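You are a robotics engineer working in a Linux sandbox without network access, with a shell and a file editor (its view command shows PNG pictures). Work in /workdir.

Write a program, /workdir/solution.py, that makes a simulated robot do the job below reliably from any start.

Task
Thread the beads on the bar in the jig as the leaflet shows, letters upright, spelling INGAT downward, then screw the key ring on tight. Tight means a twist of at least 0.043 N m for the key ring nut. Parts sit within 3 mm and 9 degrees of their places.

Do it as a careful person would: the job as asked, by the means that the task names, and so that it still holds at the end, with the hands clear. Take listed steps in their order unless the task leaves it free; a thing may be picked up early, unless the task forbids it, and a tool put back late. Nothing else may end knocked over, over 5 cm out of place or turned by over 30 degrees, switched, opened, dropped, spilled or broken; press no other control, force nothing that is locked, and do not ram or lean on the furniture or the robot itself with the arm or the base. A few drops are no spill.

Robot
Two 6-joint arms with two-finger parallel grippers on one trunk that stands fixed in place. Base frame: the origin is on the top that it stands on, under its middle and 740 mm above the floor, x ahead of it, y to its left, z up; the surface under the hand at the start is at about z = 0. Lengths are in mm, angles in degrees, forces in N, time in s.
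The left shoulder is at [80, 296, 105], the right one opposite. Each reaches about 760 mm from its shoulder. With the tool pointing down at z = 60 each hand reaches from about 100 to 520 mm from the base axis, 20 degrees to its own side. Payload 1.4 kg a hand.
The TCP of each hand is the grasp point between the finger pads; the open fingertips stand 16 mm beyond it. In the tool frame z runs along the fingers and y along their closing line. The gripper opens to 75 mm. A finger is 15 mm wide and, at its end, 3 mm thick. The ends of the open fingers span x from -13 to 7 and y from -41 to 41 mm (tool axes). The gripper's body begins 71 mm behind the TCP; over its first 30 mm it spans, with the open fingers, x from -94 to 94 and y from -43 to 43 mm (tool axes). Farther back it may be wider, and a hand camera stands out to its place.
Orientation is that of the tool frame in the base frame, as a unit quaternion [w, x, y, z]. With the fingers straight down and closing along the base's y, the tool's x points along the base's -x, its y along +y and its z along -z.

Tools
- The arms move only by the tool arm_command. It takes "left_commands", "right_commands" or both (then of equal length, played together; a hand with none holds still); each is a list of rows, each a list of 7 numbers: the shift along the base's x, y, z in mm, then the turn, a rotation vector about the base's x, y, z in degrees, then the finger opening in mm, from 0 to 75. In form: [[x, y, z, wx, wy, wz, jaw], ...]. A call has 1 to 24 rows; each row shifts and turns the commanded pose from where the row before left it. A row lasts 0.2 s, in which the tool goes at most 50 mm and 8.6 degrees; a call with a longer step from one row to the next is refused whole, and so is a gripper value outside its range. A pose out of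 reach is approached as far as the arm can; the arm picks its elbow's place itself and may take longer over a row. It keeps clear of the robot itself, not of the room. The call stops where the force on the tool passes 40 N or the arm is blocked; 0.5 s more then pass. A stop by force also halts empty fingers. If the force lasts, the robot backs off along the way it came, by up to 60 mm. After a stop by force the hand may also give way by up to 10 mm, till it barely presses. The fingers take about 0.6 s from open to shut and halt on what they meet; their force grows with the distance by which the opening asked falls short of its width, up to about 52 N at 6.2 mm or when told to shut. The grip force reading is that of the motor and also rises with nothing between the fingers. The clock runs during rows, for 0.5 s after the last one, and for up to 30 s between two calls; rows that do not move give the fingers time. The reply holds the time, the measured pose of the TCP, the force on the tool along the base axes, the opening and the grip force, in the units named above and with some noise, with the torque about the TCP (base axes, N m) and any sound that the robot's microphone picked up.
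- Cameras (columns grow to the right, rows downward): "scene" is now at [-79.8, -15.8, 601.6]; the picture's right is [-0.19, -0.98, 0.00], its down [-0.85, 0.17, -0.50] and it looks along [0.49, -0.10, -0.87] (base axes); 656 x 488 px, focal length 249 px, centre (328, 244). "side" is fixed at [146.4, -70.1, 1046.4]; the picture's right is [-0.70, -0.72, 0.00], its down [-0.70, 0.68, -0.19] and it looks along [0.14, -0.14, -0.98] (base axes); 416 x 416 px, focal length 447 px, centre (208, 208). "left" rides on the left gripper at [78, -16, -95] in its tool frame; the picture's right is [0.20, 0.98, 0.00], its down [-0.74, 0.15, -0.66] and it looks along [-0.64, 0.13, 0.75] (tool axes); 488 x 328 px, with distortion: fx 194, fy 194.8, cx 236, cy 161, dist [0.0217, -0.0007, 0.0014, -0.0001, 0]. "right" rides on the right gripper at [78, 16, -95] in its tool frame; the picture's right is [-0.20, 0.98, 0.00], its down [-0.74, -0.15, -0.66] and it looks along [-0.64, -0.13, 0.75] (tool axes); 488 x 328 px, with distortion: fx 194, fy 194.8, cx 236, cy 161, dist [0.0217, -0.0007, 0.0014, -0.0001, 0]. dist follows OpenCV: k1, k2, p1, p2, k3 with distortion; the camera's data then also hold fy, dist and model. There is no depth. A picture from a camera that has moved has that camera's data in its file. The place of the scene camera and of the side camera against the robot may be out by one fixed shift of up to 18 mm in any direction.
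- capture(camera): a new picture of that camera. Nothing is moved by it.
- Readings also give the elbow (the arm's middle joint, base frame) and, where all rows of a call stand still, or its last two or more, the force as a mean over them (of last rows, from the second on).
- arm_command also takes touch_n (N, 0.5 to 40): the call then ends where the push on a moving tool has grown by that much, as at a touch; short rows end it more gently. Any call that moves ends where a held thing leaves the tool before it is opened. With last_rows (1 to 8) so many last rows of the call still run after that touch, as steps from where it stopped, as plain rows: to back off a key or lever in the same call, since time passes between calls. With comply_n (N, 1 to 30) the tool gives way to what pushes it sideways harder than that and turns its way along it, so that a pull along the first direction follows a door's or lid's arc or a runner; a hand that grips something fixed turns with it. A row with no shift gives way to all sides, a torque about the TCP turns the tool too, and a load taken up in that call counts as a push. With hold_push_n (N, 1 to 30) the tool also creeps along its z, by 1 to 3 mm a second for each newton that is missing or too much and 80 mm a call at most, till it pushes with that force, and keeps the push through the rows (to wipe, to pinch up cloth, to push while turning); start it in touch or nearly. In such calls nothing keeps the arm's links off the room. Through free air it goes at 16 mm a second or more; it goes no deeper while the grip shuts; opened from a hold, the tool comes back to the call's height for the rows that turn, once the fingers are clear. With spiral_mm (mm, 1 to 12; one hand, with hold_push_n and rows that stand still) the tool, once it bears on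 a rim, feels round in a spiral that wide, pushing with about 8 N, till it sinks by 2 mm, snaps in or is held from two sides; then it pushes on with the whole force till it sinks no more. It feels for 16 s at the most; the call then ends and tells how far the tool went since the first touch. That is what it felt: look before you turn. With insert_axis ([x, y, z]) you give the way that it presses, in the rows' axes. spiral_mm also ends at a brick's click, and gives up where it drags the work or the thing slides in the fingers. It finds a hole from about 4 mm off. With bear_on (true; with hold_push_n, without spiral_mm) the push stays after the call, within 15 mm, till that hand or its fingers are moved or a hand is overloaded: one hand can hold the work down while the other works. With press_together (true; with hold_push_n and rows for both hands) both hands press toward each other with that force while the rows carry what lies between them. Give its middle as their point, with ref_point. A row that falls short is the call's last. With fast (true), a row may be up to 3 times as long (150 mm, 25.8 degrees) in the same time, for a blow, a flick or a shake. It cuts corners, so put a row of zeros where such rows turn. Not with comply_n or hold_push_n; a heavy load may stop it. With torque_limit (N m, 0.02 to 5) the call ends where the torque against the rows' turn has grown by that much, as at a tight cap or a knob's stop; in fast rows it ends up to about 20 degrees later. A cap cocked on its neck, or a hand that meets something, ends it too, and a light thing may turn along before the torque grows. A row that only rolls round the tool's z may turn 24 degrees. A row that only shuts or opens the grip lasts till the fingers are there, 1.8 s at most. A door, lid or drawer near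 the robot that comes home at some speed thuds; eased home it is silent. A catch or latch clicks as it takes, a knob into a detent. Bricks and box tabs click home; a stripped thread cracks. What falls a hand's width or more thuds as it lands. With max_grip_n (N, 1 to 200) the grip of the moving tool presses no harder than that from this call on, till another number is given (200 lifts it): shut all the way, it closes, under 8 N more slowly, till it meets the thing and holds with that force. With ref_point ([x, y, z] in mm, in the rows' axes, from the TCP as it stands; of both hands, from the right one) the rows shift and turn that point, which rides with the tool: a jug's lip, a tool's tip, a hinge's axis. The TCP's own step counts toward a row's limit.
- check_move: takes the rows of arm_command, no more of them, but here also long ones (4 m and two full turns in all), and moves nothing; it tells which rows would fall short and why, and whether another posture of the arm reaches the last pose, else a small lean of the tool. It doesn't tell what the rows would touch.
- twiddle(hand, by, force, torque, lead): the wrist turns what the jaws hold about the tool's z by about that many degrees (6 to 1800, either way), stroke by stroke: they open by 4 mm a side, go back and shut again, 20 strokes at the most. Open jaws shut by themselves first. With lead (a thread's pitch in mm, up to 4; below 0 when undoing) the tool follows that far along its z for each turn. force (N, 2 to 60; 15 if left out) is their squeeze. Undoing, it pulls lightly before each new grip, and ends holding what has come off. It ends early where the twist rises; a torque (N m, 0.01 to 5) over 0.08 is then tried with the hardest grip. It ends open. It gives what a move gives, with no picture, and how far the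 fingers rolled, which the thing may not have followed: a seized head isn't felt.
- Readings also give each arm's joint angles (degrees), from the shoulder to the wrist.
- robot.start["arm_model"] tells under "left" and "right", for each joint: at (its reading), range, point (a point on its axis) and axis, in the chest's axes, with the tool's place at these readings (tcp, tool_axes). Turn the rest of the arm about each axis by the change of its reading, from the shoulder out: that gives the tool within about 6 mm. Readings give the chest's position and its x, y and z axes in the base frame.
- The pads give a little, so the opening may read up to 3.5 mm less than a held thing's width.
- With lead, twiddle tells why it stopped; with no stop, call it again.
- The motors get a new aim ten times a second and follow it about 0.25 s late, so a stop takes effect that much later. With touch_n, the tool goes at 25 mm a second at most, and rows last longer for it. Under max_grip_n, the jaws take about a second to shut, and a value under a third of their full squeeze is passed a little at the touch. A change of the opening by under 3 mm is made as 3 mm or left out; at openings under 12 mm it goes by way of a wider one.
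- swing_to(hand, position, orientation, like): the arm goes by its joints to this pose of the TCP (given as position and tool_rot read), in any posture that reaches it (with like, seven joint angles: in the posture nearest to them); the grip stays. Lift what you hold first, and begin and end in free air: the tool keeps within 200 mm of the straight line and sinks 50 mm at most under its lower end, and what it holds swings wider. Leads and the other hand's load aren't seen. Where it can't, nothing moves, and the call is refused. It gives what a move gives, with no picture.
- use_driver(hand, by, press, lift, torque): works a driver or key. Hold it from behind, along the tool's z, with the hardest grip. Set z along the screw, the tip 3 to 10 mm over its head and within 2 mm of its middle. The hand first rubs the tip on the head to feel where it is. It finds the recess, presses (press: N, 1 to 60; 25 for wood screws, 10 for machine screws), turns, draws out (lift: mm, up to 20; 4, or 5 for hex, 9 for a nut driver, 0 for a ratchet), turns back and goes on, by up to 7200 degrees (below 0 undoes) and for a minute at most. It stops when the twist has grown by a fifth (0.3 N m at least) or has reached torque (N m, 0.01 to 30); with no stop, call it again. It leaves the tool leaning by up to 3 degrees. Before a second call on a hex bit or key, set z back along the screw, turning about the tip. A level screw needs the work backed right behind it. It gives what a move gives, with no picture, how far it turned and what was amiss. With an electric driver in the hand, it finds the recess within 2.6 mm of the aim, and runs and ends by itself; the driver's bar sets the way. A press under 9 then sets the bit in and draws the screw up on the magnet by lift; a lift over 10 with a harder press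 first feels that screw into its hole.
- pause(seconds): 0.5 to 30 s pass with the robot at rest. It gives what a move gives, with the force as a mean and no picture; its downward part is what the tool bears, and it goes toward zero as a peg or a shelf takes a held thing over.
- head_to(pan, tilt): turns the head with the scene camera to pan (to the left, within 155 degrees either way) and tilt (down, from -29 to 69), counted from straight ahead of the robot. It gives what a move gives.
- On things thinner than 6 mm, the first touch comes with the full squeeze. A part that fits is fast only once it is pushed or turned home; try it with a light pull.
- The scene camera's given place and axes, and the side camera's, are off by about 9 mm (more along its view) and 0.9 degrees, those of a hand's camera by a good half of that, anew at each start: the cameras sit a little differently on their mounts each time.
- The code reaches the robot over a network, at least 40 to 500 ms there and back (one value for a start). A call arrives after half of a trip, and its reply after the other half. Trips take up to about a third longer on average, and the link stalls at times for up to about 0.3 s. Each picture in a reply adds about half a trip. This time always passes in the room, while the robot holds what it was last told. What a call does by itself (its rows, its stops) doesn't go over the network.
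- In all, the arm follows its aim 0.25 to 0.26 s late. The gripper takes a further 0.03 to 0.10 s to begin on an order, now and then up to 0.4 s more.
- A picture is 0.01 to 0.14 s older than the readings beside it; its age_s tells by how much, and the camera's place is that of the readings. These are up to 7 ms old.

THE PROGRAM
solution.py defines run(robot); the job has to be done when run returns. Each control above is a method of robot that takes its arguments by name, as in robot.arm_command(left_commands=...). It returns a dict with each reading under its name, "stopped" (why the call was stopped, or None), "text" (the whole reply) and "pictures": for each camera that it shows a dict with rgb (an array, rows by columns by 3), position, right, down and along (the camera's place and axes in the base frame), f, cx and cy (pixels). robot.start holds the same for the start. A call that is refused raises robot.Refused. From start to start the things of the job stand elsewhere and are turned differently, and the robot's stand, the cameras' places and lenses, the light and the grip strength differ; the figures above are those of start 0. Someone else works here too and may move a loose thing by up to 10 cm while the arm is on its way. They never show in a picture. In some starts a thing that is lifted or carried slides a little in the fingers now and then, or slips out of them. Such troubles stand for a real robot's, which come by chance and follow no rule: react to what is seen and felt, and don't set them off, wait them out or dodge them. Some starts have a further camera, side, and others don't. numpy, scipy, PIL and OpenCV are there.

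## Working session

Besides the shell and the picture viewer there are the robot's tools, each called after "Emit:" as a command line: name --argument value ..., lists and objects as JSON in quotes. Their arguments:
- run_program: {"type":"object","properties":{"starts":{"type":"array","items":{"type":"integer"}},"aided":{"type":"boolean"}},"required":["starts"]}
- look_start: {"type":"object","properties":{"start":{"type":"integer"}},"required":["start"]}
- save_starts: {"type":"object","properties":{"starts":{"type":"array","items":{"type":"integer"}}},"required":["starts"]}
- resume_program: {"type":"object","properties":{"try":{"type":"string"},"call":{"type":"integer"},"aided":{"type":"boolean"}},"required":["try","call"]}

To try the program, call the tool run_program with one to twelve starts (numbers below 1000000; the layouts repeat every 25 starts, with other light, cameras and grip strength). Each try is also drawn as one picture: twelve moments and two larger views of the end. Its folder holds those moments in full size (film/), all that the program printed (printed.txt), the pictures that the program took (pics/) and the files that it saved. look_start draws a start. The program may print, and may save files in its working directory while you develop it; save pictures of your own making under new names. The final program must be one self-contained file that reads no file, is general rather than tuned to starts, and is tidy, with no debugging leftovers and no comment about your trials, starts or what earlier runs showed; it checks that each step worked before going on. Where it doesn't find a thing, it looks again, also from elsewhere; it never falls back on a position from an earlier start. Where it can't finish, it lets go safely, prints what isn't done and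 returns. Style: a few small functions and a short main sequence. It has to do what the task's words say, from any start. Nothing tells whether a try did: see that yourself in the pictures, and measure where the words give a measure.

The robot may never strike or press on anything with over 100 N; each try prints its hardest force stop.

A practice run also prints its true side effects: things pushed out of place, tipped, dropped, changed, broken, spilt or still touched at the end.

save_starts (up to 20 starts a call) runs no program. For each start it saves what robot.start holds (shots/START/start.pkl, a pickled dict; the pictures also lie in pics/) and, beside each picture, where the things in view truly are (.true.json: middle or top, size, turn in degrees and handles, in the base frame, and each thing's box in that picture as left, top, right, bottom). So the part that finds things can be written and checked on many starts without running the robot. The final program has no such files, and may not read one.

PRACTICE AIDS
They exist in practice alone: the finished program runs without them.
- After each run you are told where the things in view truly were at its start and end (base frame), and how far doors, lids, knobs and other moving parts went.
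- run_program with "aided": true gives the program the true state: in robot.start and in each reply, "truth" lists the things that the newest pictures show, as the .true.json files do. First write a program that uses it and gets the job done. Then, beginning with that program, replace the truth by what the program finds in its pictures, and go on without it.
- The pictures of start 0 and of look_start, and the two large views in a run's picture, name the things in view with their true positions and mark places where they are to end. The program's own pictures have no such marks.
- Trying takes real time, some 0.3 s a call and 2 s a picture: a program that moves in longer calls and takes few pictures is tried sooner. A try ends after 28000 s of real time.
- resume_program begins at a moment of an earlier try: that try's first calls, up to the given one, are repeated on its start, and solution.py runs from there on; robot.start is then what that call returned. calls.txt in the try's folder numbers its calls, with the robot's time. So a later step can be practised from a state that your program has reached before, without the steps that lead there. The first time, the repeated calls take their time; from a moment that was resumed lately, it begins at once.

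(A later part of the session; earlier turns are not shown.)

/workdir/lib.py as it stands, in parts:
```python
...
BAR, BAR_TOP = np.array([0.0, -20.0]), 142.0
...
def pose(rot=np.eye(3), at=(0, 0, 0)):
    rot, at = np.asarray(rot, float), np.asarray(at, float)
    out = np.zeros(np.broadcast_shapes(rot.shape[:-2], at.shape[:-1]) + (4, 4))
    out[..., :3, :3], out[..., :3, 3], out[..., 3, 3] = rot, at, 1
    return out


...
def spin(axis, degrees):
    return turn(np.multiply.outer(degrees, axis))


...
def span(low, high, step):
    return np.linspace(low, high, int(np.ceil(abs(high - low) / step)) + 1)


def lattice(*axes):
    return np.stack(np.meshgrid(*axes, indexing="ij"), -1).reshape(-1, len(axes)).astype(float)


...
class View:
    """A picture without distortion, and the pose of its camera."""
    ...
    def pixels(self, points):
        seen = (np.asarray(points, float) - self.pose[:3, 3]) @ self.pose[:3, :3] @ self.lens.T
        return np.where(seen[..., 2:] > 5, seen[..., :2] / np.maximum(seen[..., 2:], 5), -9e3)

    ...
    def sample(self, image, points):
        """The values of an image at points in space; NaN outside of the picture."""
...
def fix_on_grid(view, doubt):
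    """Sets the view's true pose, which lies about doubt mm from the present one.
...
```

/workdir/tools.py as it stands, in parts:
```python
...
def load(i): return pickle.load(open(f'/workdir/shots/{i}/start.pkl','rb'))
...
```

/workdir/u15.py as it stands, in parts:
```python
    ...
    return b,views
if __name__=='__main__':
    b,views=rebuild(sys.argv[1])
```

```bash
cd /workdir; cat x14.py; echo ------; cat x15.py; echo -----; ls runs | tail -40; cat src/00_head*
```

```text
import pickle,glob,sys
from lib import *
np.set_printoptions(precision=1,suppress=True,linewidth=220)
def meas(r,s):
    rot=Rotation.from_quat(np.roll(r[s+"_tool_rot"],-1)).as_matrix()
    return pose(rot,r[s+"_position"])
tot=0;allres=[]
for f in sorted(glob.glob('runs/0[4-9]*/log.pkl')):
    if int(f[5:8])<int(sys.argv[1]): continue
    try: log,notes=pickle.load(open(f,'rb'))
    except Exception as e: continue
    last={};at=[]
    for i,x in enumerate(log):
        for s in ('left','right'):
            if s+'_position' in x[2]: last[s]=x[2]
        at.append(dict(last))
    for s in ('left','right'):
        foot=pose(at=(60,300 if s=='left' else -300,0))
        L=[n for n in notes if n[1]=='look' and n[6] and n[2]==s]
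        if len(L)<20: continue
        q=joints_of(np.array([inv(foot)@meas(at[n[0]][s],s) for n in L]));cam=np.array([n[3] for n in L])
        mount=inv(L[-1][4])@L[-1][3];stand0=L[-1][4]@inv(tool_of(q[-1]))
        def model(x):
            stand,off,sag,m=x.reshape(4,6)
            return moved(stand0,stand)@tool_of(q+off+sag*loads(q))@mount@moved(np.eye(4),m)
        S=np.array([[100,100,100,9,9,9],[5,1,1,5,3,5],[1]*6,[5,5,10,1,1,1]]).ravel()
        x=least_squares(lambda x:np.r_[(change(model(x),cam)/[1.5,1.5,1.5,.4,.4,.4]).ravel(),x/S],np.zeros(24),loss='soft_l1').x
        r=change(model(x),cam);tot+=len(L);allres.append(r)
        for n,e,qq in zip(L,r,q):
            if abs(e[:2]).max()>5: print(f[5:-8],s[0],n[0],e,qq)
a=np.vstack(allres);print(tot,np.percentile(abs(a),[50,90,99],axis=0))
------
from an import *
for run,ids in [('065_start516',[289,292,294,297,301,304,309,312,314]),('054_start316',[299,302,305,307,310]),('045_start166',[266,269,272,274])]:
    R=Run(run)
    for i in ids:
        v=R.view(i);sh=10*lattice([-1,0,1],[-1,0,1],[0])
        print(run,i,board_match(v,pose(at=-sh)).reshape(3,3)[:,1],board_match(v,pose(at=-sh)).reshape(3,3)[1])
-----
053_start313
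053_start314
053_start315
053_start316
053_start317
053_start319
054_start309
054_start315
054_start316
056_start320
056_start321
056_start322
056_start323
056_start340
056_start365
057_start400
057_start401
057_start402
057_start403
057_start404
057_start405
058_start406
058_start407
058_start408
058_start409
058_start410
058_start415
060_start406
060_start409
061_start409
062_start409
063_start407
063_start409
064_start409
065_start503
065_start504
065_start508
065_start509
065_start513
065_start516
"""Threads the charm's beads on the bar in the jig and screws the key ring on.

The grid on the bead board gives each hand picture its true pose. From such pictures the
arms are calibrated, and all places are kept in the board's frame (mm; z = 0 on the table,
y toward the leaflet). A pose is a 4 x 4 matrix.
"""
import itertools
from collections import namedtuple
from contextlib import suppress

import cv2
import numpy as np
from numpy.linalg import inv, norm
from scipy.optimize import least_squares
from scipy.spatial.distance import cdist
from scipy.spatial.transform import Rotation

# From the bar's foot up, as on the leaflet: colour, shape and letter.
CHARM = [("red", "flower", ""), ("purple", "cube", "T"), ("blue", "cube", "A"), ("green", "cube", "G"),
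         ("yellow", "cube", "N"), ("pink", "cube", "I"), ("white", "round", ""), ("steel", "nut", "")]
SPARES = [("orange", "cube", "S"), ("teal", "cube", "E")]

X, Y, Z = np.eye(3)
BOARD_HALF, BOARD_TOP = np.array([280.0, 115.0]), 8.0
JIG_HALF, JIG_TOP = np.array([35.0, 25.0]), 30.0
BAR, BAR_TOP = np.array([0.0, -20.0]), 142.0
FOOT_TOP, BEAD = 35.0, 14.0
CUSHION, WALL = np.array([220.0, -45.0]), 385.0
LEAFLET_HALF, LEAFLET_DEPTH, LEAFLET_BACK, LEAFLET_HEIGHT = 210.0, 135.0, 193.0, 265.0


class Trouble(Exception):
    """A step did not work out."""


# ---------------------------------------------------------------- geometry

def pose(rot=np.eye(3), at=(0, 0, 0)):
    rot, at = np.asarray(rot, float), np.asarray(at, float)
    out = np.zeros(np.broadcast_shapes(rot.shape[:-2], at.shape[:-1]) + (4, 4))
    out[..., :3, :3], out[..., :3, 3], out[..., 3, 3] = rot, at, 1
    return out


def turn(vector):
    """The rotation matrices of rotation vectors in degrees."""
    vector = np.asarray(vector, float)
    rots = Rotation.from_rotvec(np.radians(vector.reshape(-1, 3))).as_matrix()
    return rots.reshape(vector.shape + (3,))


def spin(axis, degrees):
    return turn(np.multiply.outer(degrees, axis))


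def turn_of(frames):
    """The rotation vectors of poses or rotation matrices, in degrees."""
    rots = Rotation.from_matrix(frames[..., :3, :3].reshape(-1, 3, 3))
    return rots.as_rotvec(degrees=True).reshape(frames.shape[:-2] + (3,))


def shifted(frames, by):
    return pose(frames[..., :3, :3], frames[..., :3, 3] + by)


def change(old, new):
    """Shift and turn from one pose to another, as in a row of arm_command."""
    return np.concatenate([(new - old)[..., :3, 3], turn_of(new @ inv(old))], -1)


def moved(frames, by):
    """Poses after such a change."""
    return pose(turn(by[..., 3:]) @ frames[..., :3, :3], frames[..., :3, 3] + by[..., :3])


def apply(frames, points):
    at = frames[..., :3, 3] if np.ndim(points) == 1 else frames[..., None, :3, 3]
    return np.asarray(points, float) @ frames[..., :3, :3].swapaxes(-1, -2) + at


def span(low, high, step):
    return np.linspace(low, high, int(np.ceil(abs(high - low) / step)) + 1)


def lattice(*axes):
    return np.stack(np.meshgrid(*axes, indexing="ij"), -1).reshape(-1, len(axes)).astype(float)


def circle(radius, height, count=24):
    return spin(Z, np.arange(count) * 360 / count) @ [radius, 0, height]


def outline(half, step):
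    """Points along a level rectangle's sides, and their outward normals."""
    points, normals = [], []
    for axis, sign in itertools.product((0, 1), (1, -1)):
        normal, along = sign * np.eye(3)[axis], np.eye(3)[1 - axis]
        for s in span(3 - half[1 - axis], half[1 - axis] - 3, step):
            points.append(normal * half[axis] + along * s)
            normals.append(normal)
    return np.array(points), np.array(normals)


def block(half, top):
    """The corners of a box that stands on the table."""
    return lattice([-1, 1], [-1, 1], [0, 1]) * [*half, top]


def box_gap(points, middle, half):
    beyond = abs(points - middle) - half
    return norm(np.maximum(beyond, 0), axis=-1) + np.minimum(beyond.max(-1), 0)


def pole_gap(points, place, radius, top):
    aside, above = norm(points[..., :2] - place, axis=-1) - radius, points[..., 2] - top
    return np.hypot(np.maximum(aside, 0), np.maximum(above, 0)) + np.minimum(np.maximum(aside, above), 0)


def ground(places):
    """The height of the table, the board or the jig under places."""
    x, y = places[..., 0], places[..., 1]
    on_board = np.minimum(BOARD_HALF[0] - abs(x), BOARD_HALF[1] - abs(y))
    on_jig = np.minimum(JIG_HALF[0] - abs(x - BAR[0]), JIG_HALF[1] - abs(y - BAR[1]))
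    return np.maximum(BOARD_TOP * np.clip(on_board - 0.5, 0, 1), JIG_TOP * np.clip(on_jig - 1.5, 0, 1))


def ground_gap(points):
    return np.minimum.reduce([points[..., 2], box_gap(points, 0, [*BOARD_HALF, BOARD_TOP]),
                              box_gap(points, [*BAR, 0], [*JIG_HALF, JIG_TOP]) - 1])
```

Emit:
run_program --starts '[412,413,414,416,417,419]'

```text
start 412: the program ran to its end; ended at 1371 s after 515 calls; force stops 0; side effects: none; picture: runs/066_start412/film.png
truly, at the start (base frame, mm): red flower bead middle [371.0, -142.0, 8.0], turned 178.0 degrees; purple letter bead middle [216.0, 118.0, 15.0], turned -19.0 degrees; blue letter bead middle [309.0, 153.0, 15.0], turned 105.0 degrees; green letter bead middle [182.0, 428.0, 15.0], turned 74.0 degrees; yellow letter bead middle [376.0, 222.0, 15.0], turned -42.0 degrees; pink letter bead middle [332.0, 78.0, 15.0], turned 78.0 degrees; white round bead middle [303.0, 339.0, 15.0], turned -90.0 degrees; key ring nut middle [198.0, 8.0, 15.0], turned -40.0 degrees; orange letter bead middle [325.0, 250.0, 15.0], turned -93.0 degrees; bead charm leaflet middle [535.0, 242.0, 133.0], turned -89.0 degrees; charm bar middle [255.0, 155.0, 76.0], turned -90.0 degrees; bead board middle [275.0, 155.0, 15.0], turned -90.0 degrees; teal letter bead middle [320.0, -5.0, 15.0], turned -100.0 degrees
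truly, at the end (base frame, mm): red flower bead middle [255.0, 155.0, 42.0], turned 149.0 degrees; purple letter bead middle [254.0, 155.0, 56.0], turned -1.0 degrees; blue letter bead middle [255.0, 155.0, 70.0], turned 91.0 degrees; green letter bead middle [255.0, 156.0, 84.0], turned 90.0 degrees; yellow letter bead middle [255.0, 155.0, 98.0], turned 1.0 degrees; pink letter bead middle [254.0, 155.0, 112.0], turned 91.0 degrees; white round bead middle [254.0, 155.0, 126.0], turned -91.0 degrees; key ring nut middle [255.0, 155.0, 154.0], turned 118.0 degrees; orange letter bead middle [325.0, 250.0, 15.0], turned -93.0 degrees; charm bar middle [255.0, 155.0, 76.0], turned -93.0 degrees; bead board middle [275.0, 155.0, 15.0], turned -90.0 degrees; bead charm leaflet middle [535.0, 242.0, 133.0], turned -89.0 degrees
Trying again: the red bead does not lie still.
The beads are on the bar and the key ring is tight.

start 413: the program ran to its end; ended at 1011 s after 440 calls; force stops 0; side effects: none; picture: runs/066_start413/film.png
truly, at the start (base frame, mm): red flower bead middle [453.0, -339.0, 15.0], turned -26.0 degrees; purple letter bead middle [402.0, -129.0, 15.0], turned 108.0 degrees; blue letter bead middle [390.0, -287.0, 15.0], turned 45.0 degrees; green letter bead middle [320.0, -276.0, 15.0], turned 148.0 degrees; yellow letter bead middle [279.0, 42.0, 15.0], turned 34.0 degrees; pink letter bead middle [550.0, -216.0, 15.0], turned 178.0 degrees; white round bead middle [183.0, -120.0, 15.0], turned -137.0 degrees; key ring nut middle [562.0, -338.0, 15.0], turned 138.0 degrees; charm bar middle [354.0, -205.0, 76.0], turned -45.0 degrees; teal letter bead middle [513.0, -272.0, 15.0], turned -55.0 degrees;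 bead board middle [368.0, -191.0, 15.0], turned -45.0 degrees; orange letter bead middle [336.0, -88.0, 15.0], turned -48.0 degrees; bead charm leaflet middle [623.0, -74.0, 133.0], turned -38.0 degrees
truly, at the end (base frame, mm): red flower bead middle [353.0, -205.0, 42.0], turned -46.0 degrees; purple letter bead middle [354.0, -206.0, 56.0], turned -137.0 degrees; blue letter bead middle [354.0, -204.0, 70.0], turned 43.0 degrees; green letter bead middle [354.0, -205.0, 84.0], turned -138.0 degrees; yellow letter bead middle [354.0, -205.0, 98.0], turned -48.0 degrees; pink letter bead middle [354.0, -204.0, 112.0], turned -134.0 degrees; white round bead middle [354.0, -204.0, 126.0], turned -145.0 degrees; key ring nut middle [354.0, -205.0, 154.0], turned -164.0 degrees; charm bar middle [354.0, -205.0, 76.0], turned -48.0 degrees; bead board middle [368.0, -191.0, 15.0], turned -45.0 degrees; orange letter bead middle [336.0, -88.0, 15.0], turned -48.0 degrees; teal letter bead middle [513.0, -272.0, 15.0], turned -55.0 degrees
The beads are on the bar and the key ring is tight.

start 414: the program ran to its end; ended at 1193 s after 476 calls; force stops 0; side effects: none; picture: runs/066_start414/film.png
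truly, at the start (base frame, mm): red flower bead middle [476.0, -288.0, 15.0], turned -21.0 degrees; purple letter bead middle [170.0, -175.0, 7.0], turned 106.0 degrees; blue letter bead middle [254.0, -210.0, 15.0], turned -118.0 degrees; green letter bead middle [471.0, -109.0, 7.0], turned -64.0 degrees; yellow letter bead middle [427.0, -344.0, 15.0], turned -3.0 degrees; pink letter bead middle [383.0, -197.0, 15.0], turned 123.0 degrees; white round bead middle [234.0, -121.0, 15.0], turned -60.0 degrees; key ring nut middle [460.0, -159.0, 15.0], turned -71.0 degrees; teal letter bead middle [477.0, -237.0, 15.0], turned -55.0 degrees; charm bar middle [318.0, -170.0, 76.0], turned -45.0 degrees; bead board middle [332.0, -156.0, 15.0], turned -45.0 degrees; orange letter bead middle [301.0, -53.0, 15.0], turned -48.0 degrees; bead charm leaflet middle [509.0, 31.0, 133.0], turned -46.0 degrees
truly, at the end (base frame, mm): red flower bead middle [319.0, -170.0, 42.0], turned -46.0 degrees; purple letter bead middle [318.0, -170.0, 56.0], turned 136.0 degrees; blue letter bead middle [318.0, -169.0, 70.0], turned -46.0 degrees; green letter bead middle [318.0, -169.0, 84.0], turned -45.0 degrees; yellow letter bead middle [318.0, -170.0, 98.0], turned 44.0 degrees; pink letter bead middle [318.0, -169.0, 112.0], turned -134.0 degrees; white round bead middle [318.0, -169.0, 126.0], turned -64.0 degrees; key ring nut middle [318.0, -170.0, 154.0], turned 14.0 degrees; charm bar middle [318.0, -170.0, 76.0], turned -47.0 degrees; bead board middle [332.0, -156.0, 15.0], turned -45.0 degrees; orange letter bead middle [301.0, -53.0, 15.0], turned -48.0 degrees; teal letter bead middle [477.0, -237.0, 15.0], turned -55.0 degrees; bead charm leaflet middle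 [509.0, 31.0, 133.0], turned -46.0 degrees
The beads are on the bar and the key ring is tight.

start 416: the program ran to its end; ended at 1193 s after 468 calls; force stops 0; side effects: none; picture: runs/066_start416/film.png
truly, at the start (base frame, mm): red flower bead middle [141.0, -33.0, 15.0], turned 126.0 degrees; purple letter bead middle [436.0, 220.0, 15.0], turned -7.0 degrees; blue letter bead middle [373.0, 13.0, 15.0], turned -62.0 degrees; green letter bead middle [349.0, 134.0, 15.0], turned -33.0 degrees; yellow letter bead middle [396.0, 225.0, 15.0], turned 24.0 degrees; pink letter bead middle [251.0, 81.0, 15.0], turned 151.0 degrees; white round bead middle [495.0, 43.0, 7.0], turned 109.0 degrees; key ring nut middle [60.0, -100.0, 15.0], turned 15.0 degrees; orange letter bead middle [407.0, 88.0, 15.0], turned -138.0 degrees; teal letter bead middle [223.0, -88.0, 15.0], turned -145.0 degrees; charm bar middle [290.0, 71.0, 76.0], turned -135.0 degrees; bead board middle [304.0, 57.0, 15.0], turned -135.0 degrees; bead charm leaflet middle [551.0, -89.0, 133.0], turned -129.0 degrees
truly, at the end (base frame, mm): red flower bead middle [290.0, 70.0, 42.0], turned 164.0 degrees; purple letter bead middle [289.0, 71.0, 56.0], turned -135.0 degrees; blue letter bead middle [290.0, 71.0, 70.0], turned 42.0 degrees; green letter bead middle [290.0, 71.0, 84.0], turned -136.0 degrees; yellow letter bead middle [290.0, 71.0, 98.0], turned 44.0 degrees; pink letter bead middle [290.0, 71.0, 112.0], turned 133.0 degrees; white round bead middle [290.0, 71.0, 126.0], turned 111.0 degrees; key ring nut middle [290.0, 71.0, 154.0], turned 135.0 degrees; charm bar middle [290.0, 71.0, 76.0], turned -138.0 degrees; teal letter bead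 middle [223.0, -88.0, 15.0], turned -145.0 degrees; bead board middle [304.0, 56.0, 15.0], turned -135.0 degrees; orange letter bead middle [407.0, 88.0, 15.0], turned -138.0 degrees
The beads are on the bar and the key ring is tight.

start 417: the program ran to its end; ended at 986 s after 405 calls; force stops 0; side effects: none; picture: runs/066_start417/film.png
truly, at the start (base frame, mm): red flower bead middle [420.0, -232.0, 15.0], turned 170.0 degrees; purple letter bead middle [194.0, -200.0, 15.0], turned 131.0 degrees; blue letter bead middle [412.0, -422.0, 15.0], turned 53.0 degrees; green letter bead middle [334.0, -315.0, 15.0], turned -114.0 degrees; yellow letter bead middle [150.0, -148.0, 15.0], turned -137.0 degrees; pink letter bead middle [319.0, -88.0, 15.0], turned -60.0 degrees; white round bead middle [286.0, -57.0, 15.0], turned -68.0 degrees; key ring nut middle [238.0, -259.0, 15.0], turned 105.0 degrees; teal letter bead middle [442.0, -272.0, 15.0], turned -55.0 degrees; charm bar middle [283.0, -205.0, 76.0], turned -45.0 degrees; bead board middle [297.0, -191.0, 15.0], turned -45.0 degrees; orange letter bead middle [265.0, -88.0, 15.0], turned -48.0 degrees; bead charm leaflet middle [524.0, -12.0, 133.0], turned -46.0 degrees
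truly, at the end (base frame, mm): red flower bead middle [283.0, -206.0, 42.0], turned -163.0 degrees; purple letter bead middle [283.0, -205.0, 56.0], turned -132.0 degrees; blue letter bead middle [283.0, -205.0, 70.0], turned 45.0 degrees; green letter bead middle [283.0, -205.0, 84.0], turned -134.0 degrees; yellow letter bead middle [283.0, -205.0, 98.0], turned -135.0 degrees; pink letter bead middle [283.0, -205.0, 112.0], turned -46.0 degrees; white round bead middle [283.0, -205.0, 126.0], turned -64.0 degrees; key ring nut middle [283.0, -205.0, 154.0], turned -164.0 degrees; charm bar middle [283.0, -205.0, 76.0], turned -48.0 degrees; bead board middle [297.0, -191.0, 15.0], turned -45.0 degrees; teal letter bead middle [442.0, -272.0, 15.0], turned -55.0 degrees; orange letter bead middle [265.0, -88.0, 15.0], turned -48.0 degrees; bead charm leaflet middle [524.0, -12.0, 133.0], turned -46.0 degrees
The beads are on the bar and the key ring is tight.

start 419: the program ran to its end; ended at 1098 s after 422 calls; force stops 0; side effects: none; picture: runs/066_start419/film.png
truly, at the start (base frame, mm): red flower bead middle [429.0, -124.0, 15.0], turned 110.0 degrees; purple letter bead middle [319.0, -153.0, 15.0], turned 132.0 degrees; blue letter bead middle [512.0, -359.0, 15.0], turned -166.0 degrees; green letter bead middle [165.0, -13.0, 15.0], turned -60.0 degrees; yellow letter bead middle [201.0, -71.0, 15.0], turned 141.0 degrees; pink letter bead middle [479.0, -226.0, 15.0], turned -127.0 degrees; white round bead middle [235.0, -169.0, 7.0], turned -44.0 degrees; key ring nut middle [407.0, -289.0, 15.0], turned 27.0 degrees; teal letter bead middle [513.0, -202.0, 15.0], turned -55.0 degrees; charm bar middle [354.0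, -134.0, 76.0], turned -45.0 degrees; bead board middle [368.0, -120.0, 15.0], turned -45.0 degrees; orange letter bead middle [336.0, -18.0, 15.0], turned -48.0 degrees; bead charm leaflet middle [592.0, 61.0, 133.0], turned -44.0 degrees
truly, at the end (base frame, mm): red flower bead middle [353.0, -134.0, 42.0], turned 136.0 degrees; purple letter bead middle [353.0, -135.0, 56.0], turned 137.0 degrees; blue letter bead middle [353.0, -135.0, 70.0], turned -133.0 degrees; green letter bead middle [354.0, -135.0, 84.0], turned -40.0 degrees; yellow letter bead middle [353.0, -135.0, 98.0], turned 136.0 degrees; pink letter bead middle [354.0, -135.0, 112.0], turned -133.0 degrees; white round bead middle [354.0, -135.0, 126.0], turned -44.0 degrees; key ring nut middle [354.0, -134.0, 154.0], turned -164.0 degrees; charm bar middle [354.0, -134.0, 76.0], turned -47.0 degrees; bead board middle [368.0, -120.0, 15.0], turned -45.0 degrees; teal letter bead middle [513.0, -202.0, 15.0], turned -55.0 degrees
The beads are on the bar and the key ring is tight.
```

```bash
cd /workdir; export OMP_NUM_THREADS=1; cat stack.py; python3 stack.py 066_start412:275,155,-90 066_start413:368,-191,-45 066_start414:332,-156,-45 066_start416:304,56,-135 066_start417:297,-191,-45 066_start419:368,-120,-45
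```

```text
# stack.py RUN:x,y,yaw ... (true board middle and turn): rectified side of the stack from late hand pictures
import sys,glob,json
from lib import *
ims=[]
for arg in sys.argv[1:]:
    run,xy=arg.split(':');x,y,yaw=map(float,xy.split(','))
    d=sorted(glob.glob(f'runs/*{run}'))[-1];board=pose(spin(Z,yaw),(x,y,0))
    fs=sorted(glob.glob(d+'/pics/*t.json'),key=lambda f:int(f.split('/')[-1].split('_')[0]))[-36:]
    cands=[]
    for f in fs:
        c=json.load(open(f));c['rgb']=cv2.imread(f[:-4]+'png')[...,::-1];v=View(c);v.pose=inv(board)@v.pose
        px=v.pixels([[*BAR,z] for z in(42,126)])
        if (px<5).any() or (px[:,0]>480).any() or (px[:,1]>190).any(): continue
        v.hidden[170:]=True
        try: fix_on_grid(v,12)
        except Trouble: continue
        for k in range(4):
            R=spin(Z,90*k-3)
            P=(lattice([7],span(-9,9,0.25),span(135,33,0.25))@R.T+[*BAR,0]).reshape(73,-1,3).swapaxes(0,1)
            q=v.pixels(P[[120,120,300],[10,60,10]]);a,b=q[1]-q[0],q[2]-q[0];area=a[0]*b[1]-a[1]*b[0]
            im=np.nan_to_num(v.sample(v.rgb,P));pink=im[70:110,20:50].mean((0,1))
            if pink[0]>1.15*pink[1] and pink[2]>0.95*pink[1]: cands.append((area,f.split('/')[-1][:3],im))
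    cands.sort(key=lambda c:-c[0]);seen=[]
    for area,i,im in cands:
        if all(abs(area/s-1)>0.06 for s in seen) and len(seen)<2:
            seen.append(area);im=np.uint8(np.clip(im*(235/np.percentile(im,97)),0,255))[...,::-1].copy()
            cv2.putText(im,f'{run[-3:]}#{i}',(1,11),0,0.4,(0,0,255));ims.append(np.pad(im,((0,0),(0,4),(0,0))))
cv2.imwrite('tmp/m.png',np.hstack(ims))
```

View /workdir/tmp/m.png

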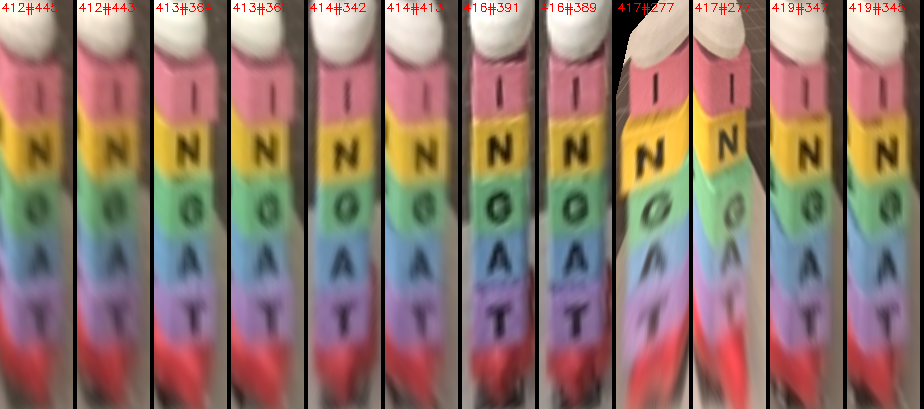

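Emit:
run_program --starts '[420,421,422,423,424,600]'

```text
start 420: the program ran to its end; ended at 1139 s after 474 calls; force stops 0; side effects: none; picture: runs/067_start420/film.png
truly, at the start (base frame, mm): red flower bead middle [454.0, -182.0, 15.0], turned 127.0 degrees; purple letter bead middle [421.0, -92.0, 15.0], turned 37.0 degrees; blue letter bead middle [583.0, -264.0, 15.0], turned 15.0 degrees; green letter bead middle [243.0, -124.0, 15.0], turned 175.0 degrees; yellow letter bead middle [515.0, -229.0, 15.0], turned 61.0 degrees; pink letter bead middle [84.0, 12.0, 9.0], turned 45.0 degrees; white round bead middle [223.0, 13.0, 15.0], turned -147.0 degrees; key ring nut middle [413.0, -191.0, 15.0], turned -69.0 degrees; teal letter bead middle [477.0, -237.0, 15.0], turned -55.0 degrees; charm bar middle [318.0, -170.0, 76.0], turned -45.0 degrees; bead board middle [332.0, -156.0, 15.0], turned -45.0 degrees; orange letter bead middle [301.0, -53.0, 15.0], turned -48.0 degrees; bead charm leaflet middle [569.0, -1.0, 133.0], turned -48.0 degrees
truly, at the end (base frame, mm): red flower bead middle [318.0, -169.0, 42.0], turned 139.0 degrees; purple letter bead middle [319.0, -170.0, 56.0], turned 138.0 degrees; blue letter bead middle [318.0, -169.0, 70.0], turned 43.0 degrees; green letter bead middle [319.0, -170.0, 84.0], turned 133.0 degrees; yellow letter bead middle [318.0, -170.0, 98.0], turned 43.0 degrees; pink letter bead middle [318.0, -170.0, 112.0], turned -47.0 degrees; white round bead middle [318.0, -170.0, 126.0], turned -165.0 degrees; key ring nut middle [318.0, -170.0, 154.0], turned 14.0 degrees; charm bar middle [318.0, -170.0, 76.0], turned -48.0 degrees; bead board middle [332.0, -156.0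, 15.0], turned -45.0 degrees; teal letter bead middle [477.0, -237.0, 15.0], turned -55.0 degrees; orange letter bead middle [301.0, -53.0, 15.0], turned -48.0 degrees
Trying again: the right arm was stopped: stopped in row 23 (right hand): the held thing left the tool; the commanded pose is now the measured one.
Trying again: the white bead did not come up.
The beads are on the bar and the key ring is tight.

start 421: the program ran to its end; ended at 1018 s after 408 calls; force stops 0; side effects: none; picture: runs/067_start421/film.png
truly, at the start (base frame, mm): red flower bead middle [544.0, -378.0, 15.0], turned 35.0 degrees; purple letter bead middle [326.0, -145.0, 15.0], turned 125.0 degrees; blue letter bead middle [572.0, -276.0, 15.0], turned -59.0 degrees; green letter bead middle [256.0, -42.0, 15.0], turned 139.0 degrees; yellow letter bead middle [222.0, -144.0, 15.0], turned -110.0 degrees; pink letter bead middle [388.0, -146.0, 15.0], turned 173.0 degrees; white round bead middle [417.0, -262.0, 15.0], turned -141.0 degrees; key ring nut middle [583.0, -326.0, 15.0], turned -142.0 degrees; charm bar middle [354.0, -205.0, 76.0], turned -45.0 degrees; bead board middle [368.0, -191.0, 15.0], turned -45.0 degrees; teal letter bead middle [513.0, -272.0, 15.0], turned -55.0 degrees; bead charm leaflet middle [505.0, 19.0, 133.0], turned -42.0 degrees; orange letter bead middle [336.0, -88.0, 15.0], turned -48.0 degrees
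truly, at the end (base frame, mm): red flower bead middle [354.0, -205.0, 42.0], turned 16.0 degrees; purple letter bead middle [354.0, -205.0, 56.0], turned -138.0 degrees; blue letter bead middle [353.0, -205.0, 70.0], turned -46.0 degrees; green letter bead middle [354.0, -206.0, 84.0], turned 134.0 degrees; yellow letter bead middle [354.0, -205.0, 98.0], turned -135.0 degrees; pink letter bead middle [354.0, -205.0, 112.0], turned -135.0 degrees; white round bead middle [354.0, -205.0, 126.0], turned -136.0 degrees; key ring nut middle [354.0, -205.0, 154.0], turned -164.0 degrees; charm bar middle [354.0, -205.0, 76.0], turned -47.0 degrees; bead board middle [368.0, -191.0, 15.0], turned -45.0 degrees; bead charm leaflet middle [505.0, 19.0, 133.0], turned -42.0 degrees; teal letter bead middle [513.0, -272.0, 15.0], turned -55.0 degrees; orange letter bead middle [336.0, -88.0, 15.0], turned -48.0 degrees
The beads are on the bar and the key ring is tight.

start 422: the program ran to its end; ended at 1092 s after 406 calls; force stops 0; side effects: none; picture: runs/067_start422/film.png
truly, at the start (base frame, mm): red flower bead middle [499.0, -368.0, 15.0], turned 177.0 degrees; purple letter bead middle [324.0, -93.0, 15.0], turned -86.0 degrees; blue letter bead middle [130.0, -135.0, 7.0], turned 135.0 degrees; green letter bead middle [206.0, -180.0, 15.0], turned 154.0 degrees; yellow letter bead middle [378.0, -245.0, 15.0], turned -130.0 degrees; pink letter bead middle [111.0, -39.0, 15.0], turned -160.0 degrees; white round bead middle [161.0, 32.0, 15.0], turned -162.0 degrees; key ring nut middle [293.0, -124.0, 15.0], turned 133.0 degrees; teal letter bead middle [477.0, -237.0, 15.0], turned -55.0 degrees; charm bar middle [318.0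, -170.0, 76.0], turned -45.0 degrees; bead board middle [332.0, -156.0, 15.0], turned -45.0 degrees; orange letter bead middle [301.0, -53.0, 15.0], turned -48.0 degrees; bead charm leaflet middle [520.0, 51.0, 133.0], turned -43.0 degrees
truly, at the end (base frame, mm): purple letter bead middle [318.0, -169.0, 56.0], turned -46.0 degrees; blue letter bead middle [319.0, -170.0, 70.0], turned 134.0 degrees; green letter bead middle [318.0, -170.0, 84.0], turned 136.0 degrees; yellow letter bead middle [318.0, -170.0, 98.0], turned -134.0 degrees; pink letter bead middle [318.0, -170.0, 112.0], turned 135.0 degrees; white round bead middle [318.0, -170.0, 126.0], turned -161.0 degrees; key ring nut middle [318.0, -170.0, 154.0], turned 15.0 degrees; charm bar middle [318.0, -170.0, 76.0], turned -48.0 degrees; orange letter bead middle [301.0, -53.0, 15.0], turned -48.0 degrees; bead board middle [332.0, -156.0, 15.0], turned -45.0 degrees; bead charm leaflet middle [520.0, 51.0, 133.0], turned -43.0 degrees; teal letter bead middle [477.0, -237.0, 15.0], turned -55.0 degrees
The beads are on the bar and the key ring is tight.

start 423: the program ran to its end; ended at 1519 s after 597 calls; force stops 0; side effects: none; picture: runs/067_start423/film.png
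truly, at the start (base frame, mm): red flower bead middle [419.0, -143.0, 15.0], turned 117.0 degrees; purple letter bead middle [157.0, 25.0, 7.0], turned -146.0 degrees; blue letter bead middle [569.0, -310.0, 15.0], turned -124.0 degrees; green letter bead middle [422.0, -254.0, 15.0], turned 20.0 degrees; yellow letter bead middle [273.0, -213.0, 7.0], turned -158.0 degrees; pink letter bead middle [475.0, -109.0, 15.0], turned -136.0 degrees; white round bead middle [210.0, 64.0, 7.0], turned -30.0 degrees; key ring nut middle [525.0, -421.0, 15.0], turned 106.0 degrees; charm bar middle [389.0, -170.0, 76.0], turned -45.0 degrees; bead board middle [403.0, -156.0, 15.0], turned -45.0 degrees; teal letter bead middle [548.0, -237.0, 15.0], turned -55.0 degrees; orange letter bead middle [371.0, -53.0, 15.0], turned -48.0 degrees; bead charm leaflet middle [608.0, 33.0, 133.0], turned -43.0 degrees
truly, at the end (base frame, mm): red flower bead middle [389.0, -171.0, 42.0], turned 132.0 degrees; purple letter bead middle [389.0, -170.0, 56.0], turned -133.0 degrees; blue letter bead middle [389.0, -170.0, 70.0], turned -136.0 degrees; green letter bead middle [389.0, -170.0, 84.0], turned 44.0 degrees; yellow letter bead middle [389.0, -170.0, 98.0], turned 134.0 degrees; pink letter bead middle [389.0, -170.0, 112.0], turned -44.0 degrees; white round bead middle [389.0, -170.0, 126.0], turned 11.0 degrees; key ring nut middle [389.0, -170.0, 154.0], turned -164.0 degrees; charm bar middle [389.0, -170.0, 76.0], turned -48.0 degrees; bead board middle [403.0, -156.0, 15.0], turned -45.0 degrees
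Trying again: the fingers do not get around the red bead.
The beads are on the bar and the key ring is tight.

start 424: the program ran to its end; ended at 1159 s after 479 calls; force stops 0; side effects: none; picture: runs/067_start424/film.png
truly, at the start (base frame, mm): red flower bead middle [332.0, -332.0, 15.0], turned -108.0 degrees; purple letter bead middle [222.0, -293.0, 7.0], turned 63.0 degrees; blue letter bead middle [438.0, -319.0, 15.0], turned -139.0 degrees; green letter bead middle [255.0, -322.0, 7.0], turned 47.0 degrees; yellow letter bead middle [317.0, -301.0, 15.0], turned -58.0 degrees; pink letter bead middle [443.0, -205.0, 15.0], turned -22.0 degrees; white round bead middle [388.0, -346.0, 15.0], turned 24.0 degrees; key ring nut middle [345.0, -122.0, 15.0], turned -136.0 degrees; charm bar middle [318.0, -240.0, 76.0], turned -45.0 degrees; teal letter bead middle [477.0, -308.0, 15.0], turned -55.0 degrees; bead board middle [332.0, -226.0, 15.0], turned -45.0 degrees; orange letter bead middle [301.0, -124.0, 15.0], turned -48.0 degrees; bead charm leaflet middle [534.0, -55.0, 133.0], turned -48.0 degrees
truly, at the end (base frame, mm): red flower bead middle [318.0, -241.0, 42.0], turned -45.0 degrees; purple letter bead middle [318.0, -240.0, 56.0], turned 44.0 degrees; blue letter bead middle [318.0, -241.0, 70.0], turned -135.0 degrees; green letter bead middle [319.0, -241.0, 84.0], turned -45.0 degrees; yellow letter bead middle [319.0, -241.0, 98.0], turned 135.0 degrees; pink letter bead middle [319.0, -240.0, 112.0], turned -45.0 degrees; white round bead middle [318.0, -241.0, 126.0], turned 21.0 degrees; key ring nut middle [318.0, -241.0, 154.0], turned -165.0 degrees; charm bar middle [318.0, -241.0,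 76.0], turned -48.0 degrees; bead board middle [332.0, -226.0, 15.0], turned -45.0 degrees; teal letter bead middle [477.0, -308.0, 15.0], turned -55.0 degrees; orange letter bead middle [301.0, -124.0, 15.0], turned -48.0 degrees; bead charm leaflet middle [534.0, -55.0, 133.0], turned -48.0 degrees
The beads are on the bar and the key ring is tight.

start 600: the program ran to its end; ended at 1144 s after 463 calls; force stops 0; side effects: none; picture: runs/067_start600/film.png
truly, at the start (base frame, mm): red flower bead middle [401.0, -309.0, 15.0], turned -172.0 degrees; purple letter bead middle [253.0, -38.0, 15.0], turned 131.0 degrees; blue letter bead middle [463.0, -197.0, 15.0], turned 58.0 degrees; green letter bead middle [202.0, -274.0, 7.0], turned 47.0 degrees; yellow letter bead middle [513.0, -246.0, 15.0], turned 58.0 degrees; pink letter bead middle [358.0, -171.0, 15.0], turned 133.0 degrees; white round bead middle [72.0, -70.0, 8.0], turned -133.0 degrees; key ring nut middle [459.0, -478.0, 15.0], turned 126.0 degrees; charm bar middle [318.0, -240.0, 76.0], turned -45.0 degrees; teal letter bead middle [477.0, -308.0, 15.0], turned -55.0 degrees; bead board middle [332.0, -226.0, 15.0], turned -45.0 degrees; orange letter bead middle [301.0, -124.0, 15.0], turned -48.0 degrees; bead charm leaflet middle [556.0, -69.0, 133.0], turned -42.0 degrees
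truly, at the end (base frame, mm): red flower bead middle [319.0, -241.0, 42.0], turned -162.0 degrees; purple letter bead middle [318.0, -241.0, 56.0], turned 138.0 degrees; blue letter bead middle [318.0, -240.0, 70.0], turned 47.0 degrees; green letter bead middle [319.0, -241.0, 84.0], turned -43.0 degrees; yellow letter bead middle [319.0, -241.0, 98.0], turned 137.0 degrees; pink letter bead middle [319.0, -241.0, 112.0], turned 137.0 degrees; white round bead middle [319.0, -241.0, 126.0], turned 154.0 degrees; key ring nut middle [318.0, -241.0, 154.0], turned -164.0 degrees; charm bar middle [318.0, -240.0, 76.0], turned -47.0 degrees; bead board middle [332.0, -226.0, 15.0], turned -45.0 degrees; orange letter bead middle [301.0, -124.0, 15.0], turned -48.0 degrees; teal letter bead middle [477.0, -308.0, 15.0], turned -55.0 degrees
The beads are on the bar and the key ring is tight.
```

```bash
cd /workdir; export OMP_NUM_THREADS=1; python3 stack.py 067_start420:332,-156,-45 067_start421:368,-191,-45 067_start422:332,-156,-45 067_start423:403,-156,-45 067_start424:332,-226,-45 067_start600:332,-226,-45; for r in runs/066_* runs/067_*; do echo $r; tail -5 $r/calls.txt | cut -c1-200; done; ls runs/067_start422
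```

```text
runs/066_start412
511 1357.3 s arm_command
512 1358.7 s arm_command
513 1362.4 s arm_command
514 1365.5 s arm_command
515 1371.2 s arm_command
runs/066_start413
436 999.1 s arm_command
437 1000.3 s arm_command
438 1002.8 s arm_command
439 1005.6 s arm_command
440 1011.0 s arm_command
runs/066_start414
472 1180.6 s arm_command
473 1181.9 s arm_command
474 1185.0 s arm_command
475 1188.0 s arm_command
476 1193.2 s arm_command
runs/066_start416
464 1178.9 s arm_command
465 1181.7 s arm_command
466 1185.1 s arm_command
467 1190.8 s arm_command
468 1192.5 s arm_command
runs/066_start417
401 974.1 s arm_command
402 975.3 s arm_command
403 978.2 s arm_command
404 981.0 s arm_command
405 986.4 s arm_command
runs/066_start419
418 1084.4 s arm_command
419 1086.4 s arm_command
420 1090.5 s arm_command
421 1096.1 s arm_command
422 1097.9 s arm_command
runs/067_start420
470 1126.8 s arm_command
471 1128.0 s arm_command
472 1131.1 s arm_command
473 1134.2 s arm_command
474 1139.3 s arm_command
runs/067_start421
404 1005.4 s arm_command
405 1007.5 s arm_command
406 1011.2 s arm_command
407 1016.8 s arm_command
408 1018.2 s arm_command
runs/067_start422
402 1078.5 s arm_command
403 1081.6 s arm_command
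404 1084.6 s arm_command
405 1090.3 s arm_command
406 1091.4 s arm_command
runs/067_start423
593 1505.8 s arm_command
594 1508.7 s arm_command
595 1512.7 s arm_command
596 1518.4 s arm_command
597 1519.3 s arm_command
runs/067_start424
475 1147.2 s arm_command
476 1148.4 s arm_command
477 1150.8 s arm_command
478 1153.6 s arm_command
479 1159.1 s arm_command
runs/067_start600
459 1133.1 s arm_command
460 1134.3 s arm_command
461 1136.7 s arm_command
462 1139.6 s arm_command
463 1144.0 s arm_command
calls.txt
film
film.png
pics
printed.txt
solution.py
```

View /workdir/tmp/m.png

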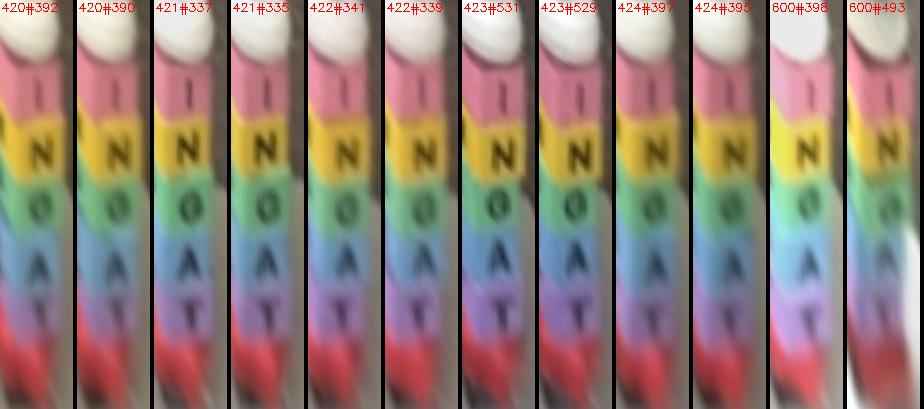

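View /workdir/runs/067_start422/film.png

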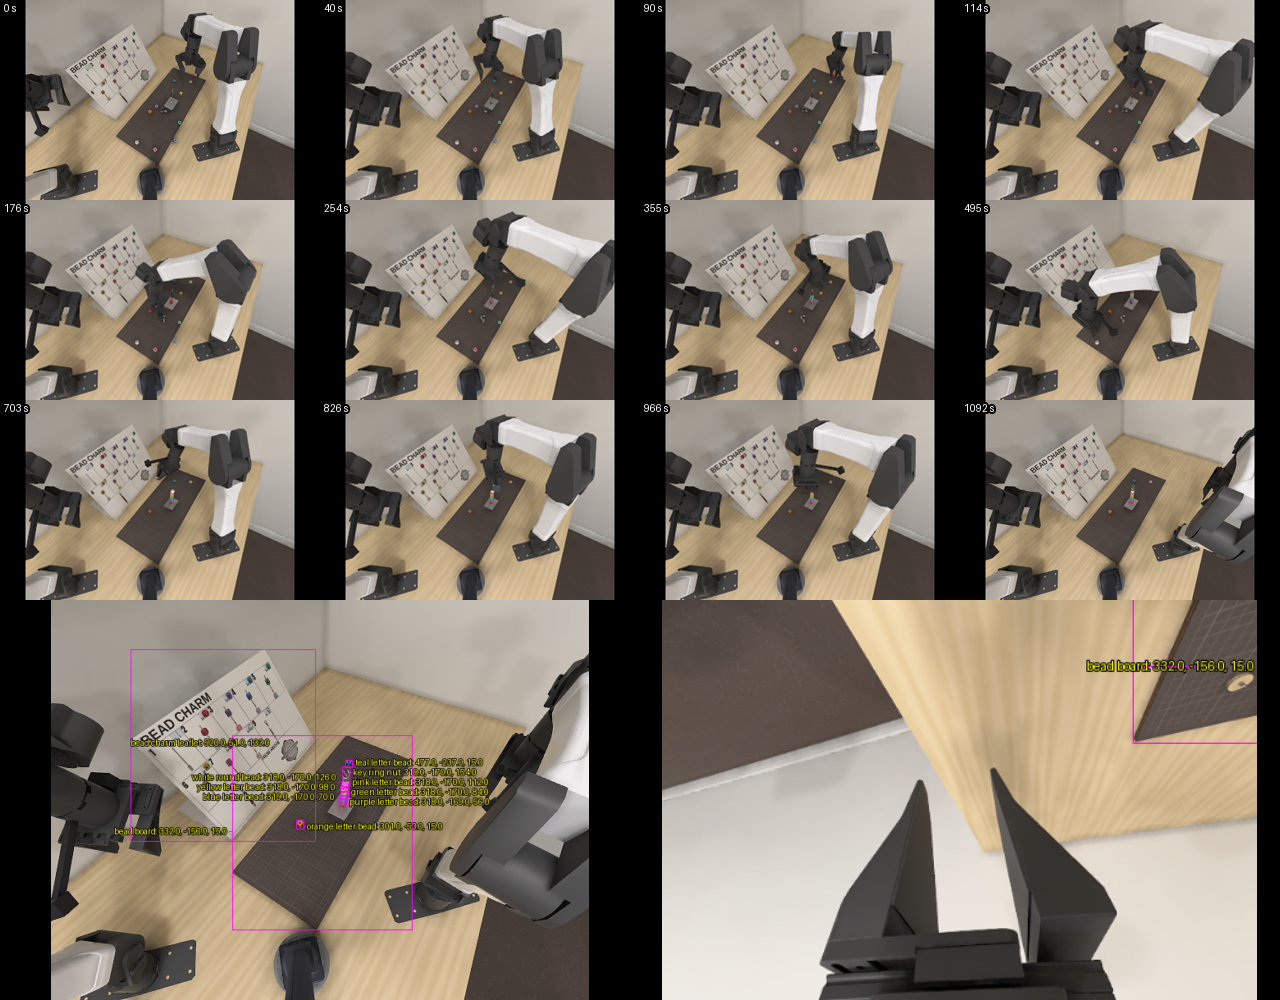

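```bash
cd /workdir; export OMP_NUM_THREADS=1; cat > gview.py <<'EOF'
# gview.py RUN:x,y,yaw ...: the sharpest rectified views of the green bead on the bar
import sys,glob,json
from lib import *
from multiprocessing import Pool
def one(arg):
    run,xy=arg.split(':');x,y,yaw=map(float,xy.split(','))
    d=sorted(glob.glob(f'runs/*{run}'))[-1];board=pose(spin(Z,yaw),(x,y,0))
    fs=sorted(glob.glob(d+'/pics/*t.json'),key=lambda f:int(f.split('/')[-1].split('_')[0]))
    cands=[]
    for f in fs[len(fs)*2//5:]:
        c=json.load(open(f));c['rgb']=cv2.imread(f[:-4]+'png')[...,::-1];v=View(c);v.pose=inv(board)@v.pose
        px=v.pixels([[*BAR,84]])
        if (px<8).any() or (px[:,0]>478).any() or (px[:,1]>320).any(): continue
        if norm(v.pose[:3,3]-[*BAR,84])>230: continue
        v.hidden[170:]=True
        try: fix_on_grid(v,12)
        except Trouble: continue
        for k in range(4):
            R=spin(Z,90*k-3)
            P=(lattice([7],span(-10,10,0.2),span(94,74,0.2))@R.T+[*BAR,0]).reshape(101,-1,3).swapaxes(0,1)
            if (R@X)@(v.pose[:3,3]-[*BAR,84])<20: continue
            q=v.pixels(P[[15,15,85],[15,85,15]]);m=np.array([q[1]-q[0],q[2]-q[0]]);s=np.linalg.svd(m)[1]
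            im=np.nan_to_num(v.sample(v.rgb,P));g=im[25:75,25:75].reshape(-1,3)
            if np.mean((g[:,1]>1.1*g[:,0])&(g[:,1]>1.05*g[:,2]))>0.7: cands.append((s[1],f.split('/')[-1][:3],im))
    cands.sort(key=lambda c:-c[0]);out=[]
    for s,i,im in cands[:4]:
        g=im.mean(2);lo,hi=np.percentile(g[20:80,20:80],[1,97]);g=np.uint8(np.clip((g-lo)/(hi-lo),0,1)*255)
        g=cv2.cvtColor(g,cv2.COLOR_GRAY2BGR);cv2.putText(g,f'{run[-3:]}#{i} {s:.0f}',(1,10),0,0.35,(0,0,255));out.append(np.pad(g,((0,3),(0,3),(0,0))))
    while len(out)<4: out.append(np.zeros((104,104,3),np.uint8))
    return np.vstack(out)
if __name__=='__main__':
    with Pool(4) as p: cv2.imwrite('tmp/m.png',np.hstack(p.map(one,sys.argv[1:])))
EOF
nproc; time python3 gview.py 066_start412:275,155,-90 066_start413:368,-191,-45 066_start414:332,-156,-45 066_start416:304,56,-135 066_start417:297,-191,-45 066_start419:368,-120,-45 067_start420:332,-156,-45 067_start421:368,-191,-45 067_start422:332,-156,-45 067_start423:403,-156,-45 067_start424:332,-226,-45 067_start600:332,-226,-45
```

```text
1
real	0m14.266s
user	0m25.121s
sys	0m1.248s
```

View /workdir/tmp/m.png

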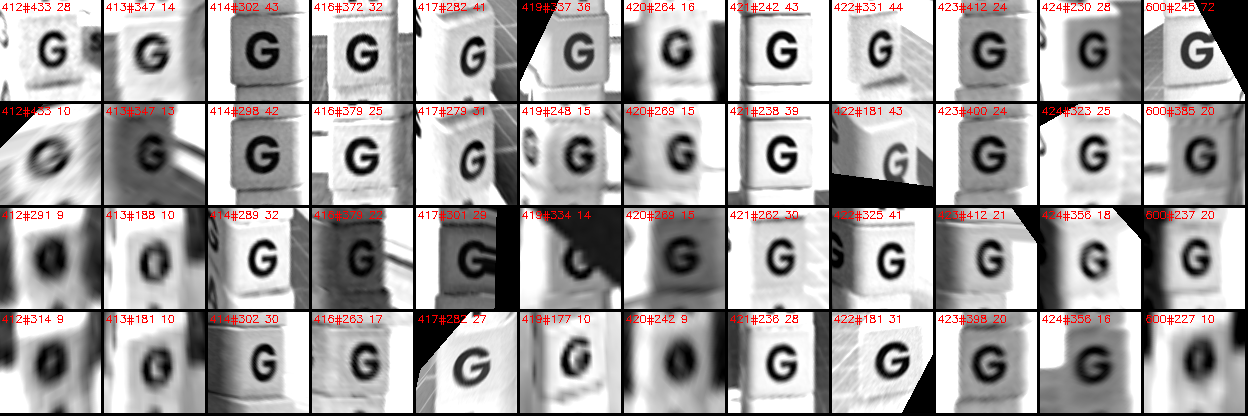

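Emit:
run_program --starts '[618]'

```text
start 618: the program ran to its end; ended at 1360 s after 541 calls; force stops 0; side effects: none; picture: runs/068_start618/film.png
truly, at the start (base frame, mm): red flower bead middle [402.0, 1.0, 15.0], turned 49.0 degrees; purple letter bead middle [227.0, 160.0, 7.0], turned -138.0 degrees; blue letter bead middle [32.0, -82.0, 7.0], turned 170.0 degrees; green letter bead middle [451.0, 182.0, 15.0], turned 166.0 degrees; yellow letter bead middle [435.0, 60.0, 15.0], turned 43.0 degrees; pink letter bead middle [347.0, 67.0, 15.0], turned -118.0 degrees; white round bead middle [529.0, 242.0, 7.0], turned -16.0 degrees; key ring nut middle [370.0, 101.0, 15.0], turned 77.0 degrees; teal letter bead middle [223.0, -88.0, 15.0], turned -145.0 degrees; orange letter bead middle [407.0, 88.0, 15.0], turned -138.0 degrees; charm bar middle [290.0, 71.0, 76.0], turned -135.0 degrees; bead board middle [304.0, 57.0, 15.0], turned -135.0 degrees; bead charm leaflet middle [540.0, -103.0, 133.0], turned -131.0 degrees
truly, at the end (base frame, mm): red flower bead middle [290.0, 70.0, 42.0], turned 105.0 degrees; purple letter bead middle [290.0, 71.0, 56.0], turned 45.0 degrees; blue letter bead middle [290.0, 71.0, 70.0], turned -135.0 degrees; green letter bead middle [290.0, 70.0, 84.0], turned 135.0 degrees; yellow letter bead middle [290.0, 70.0, 98.0], turned 44.0 degrees; pink letter bead middle [290.0, 70.0, 112.0], turned -139.0 degrees; white round bead middle [290.0, 70.0, 126.0], turned -101.0 degrees; key ring nut middle [290.0, 71.0, 154.0], turned 134.0 degrees; teal letter bead middle [223.0, -88.0, 15.0], turned -145.0 degrees; charm bar middle [290.0, 71.0, 76.0], turned -138.0 degrees; bead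 board middle [304.0, 57.0, 15.0], turned -135.0 degrees
The beads are on the bar and the key ring is tight.
```

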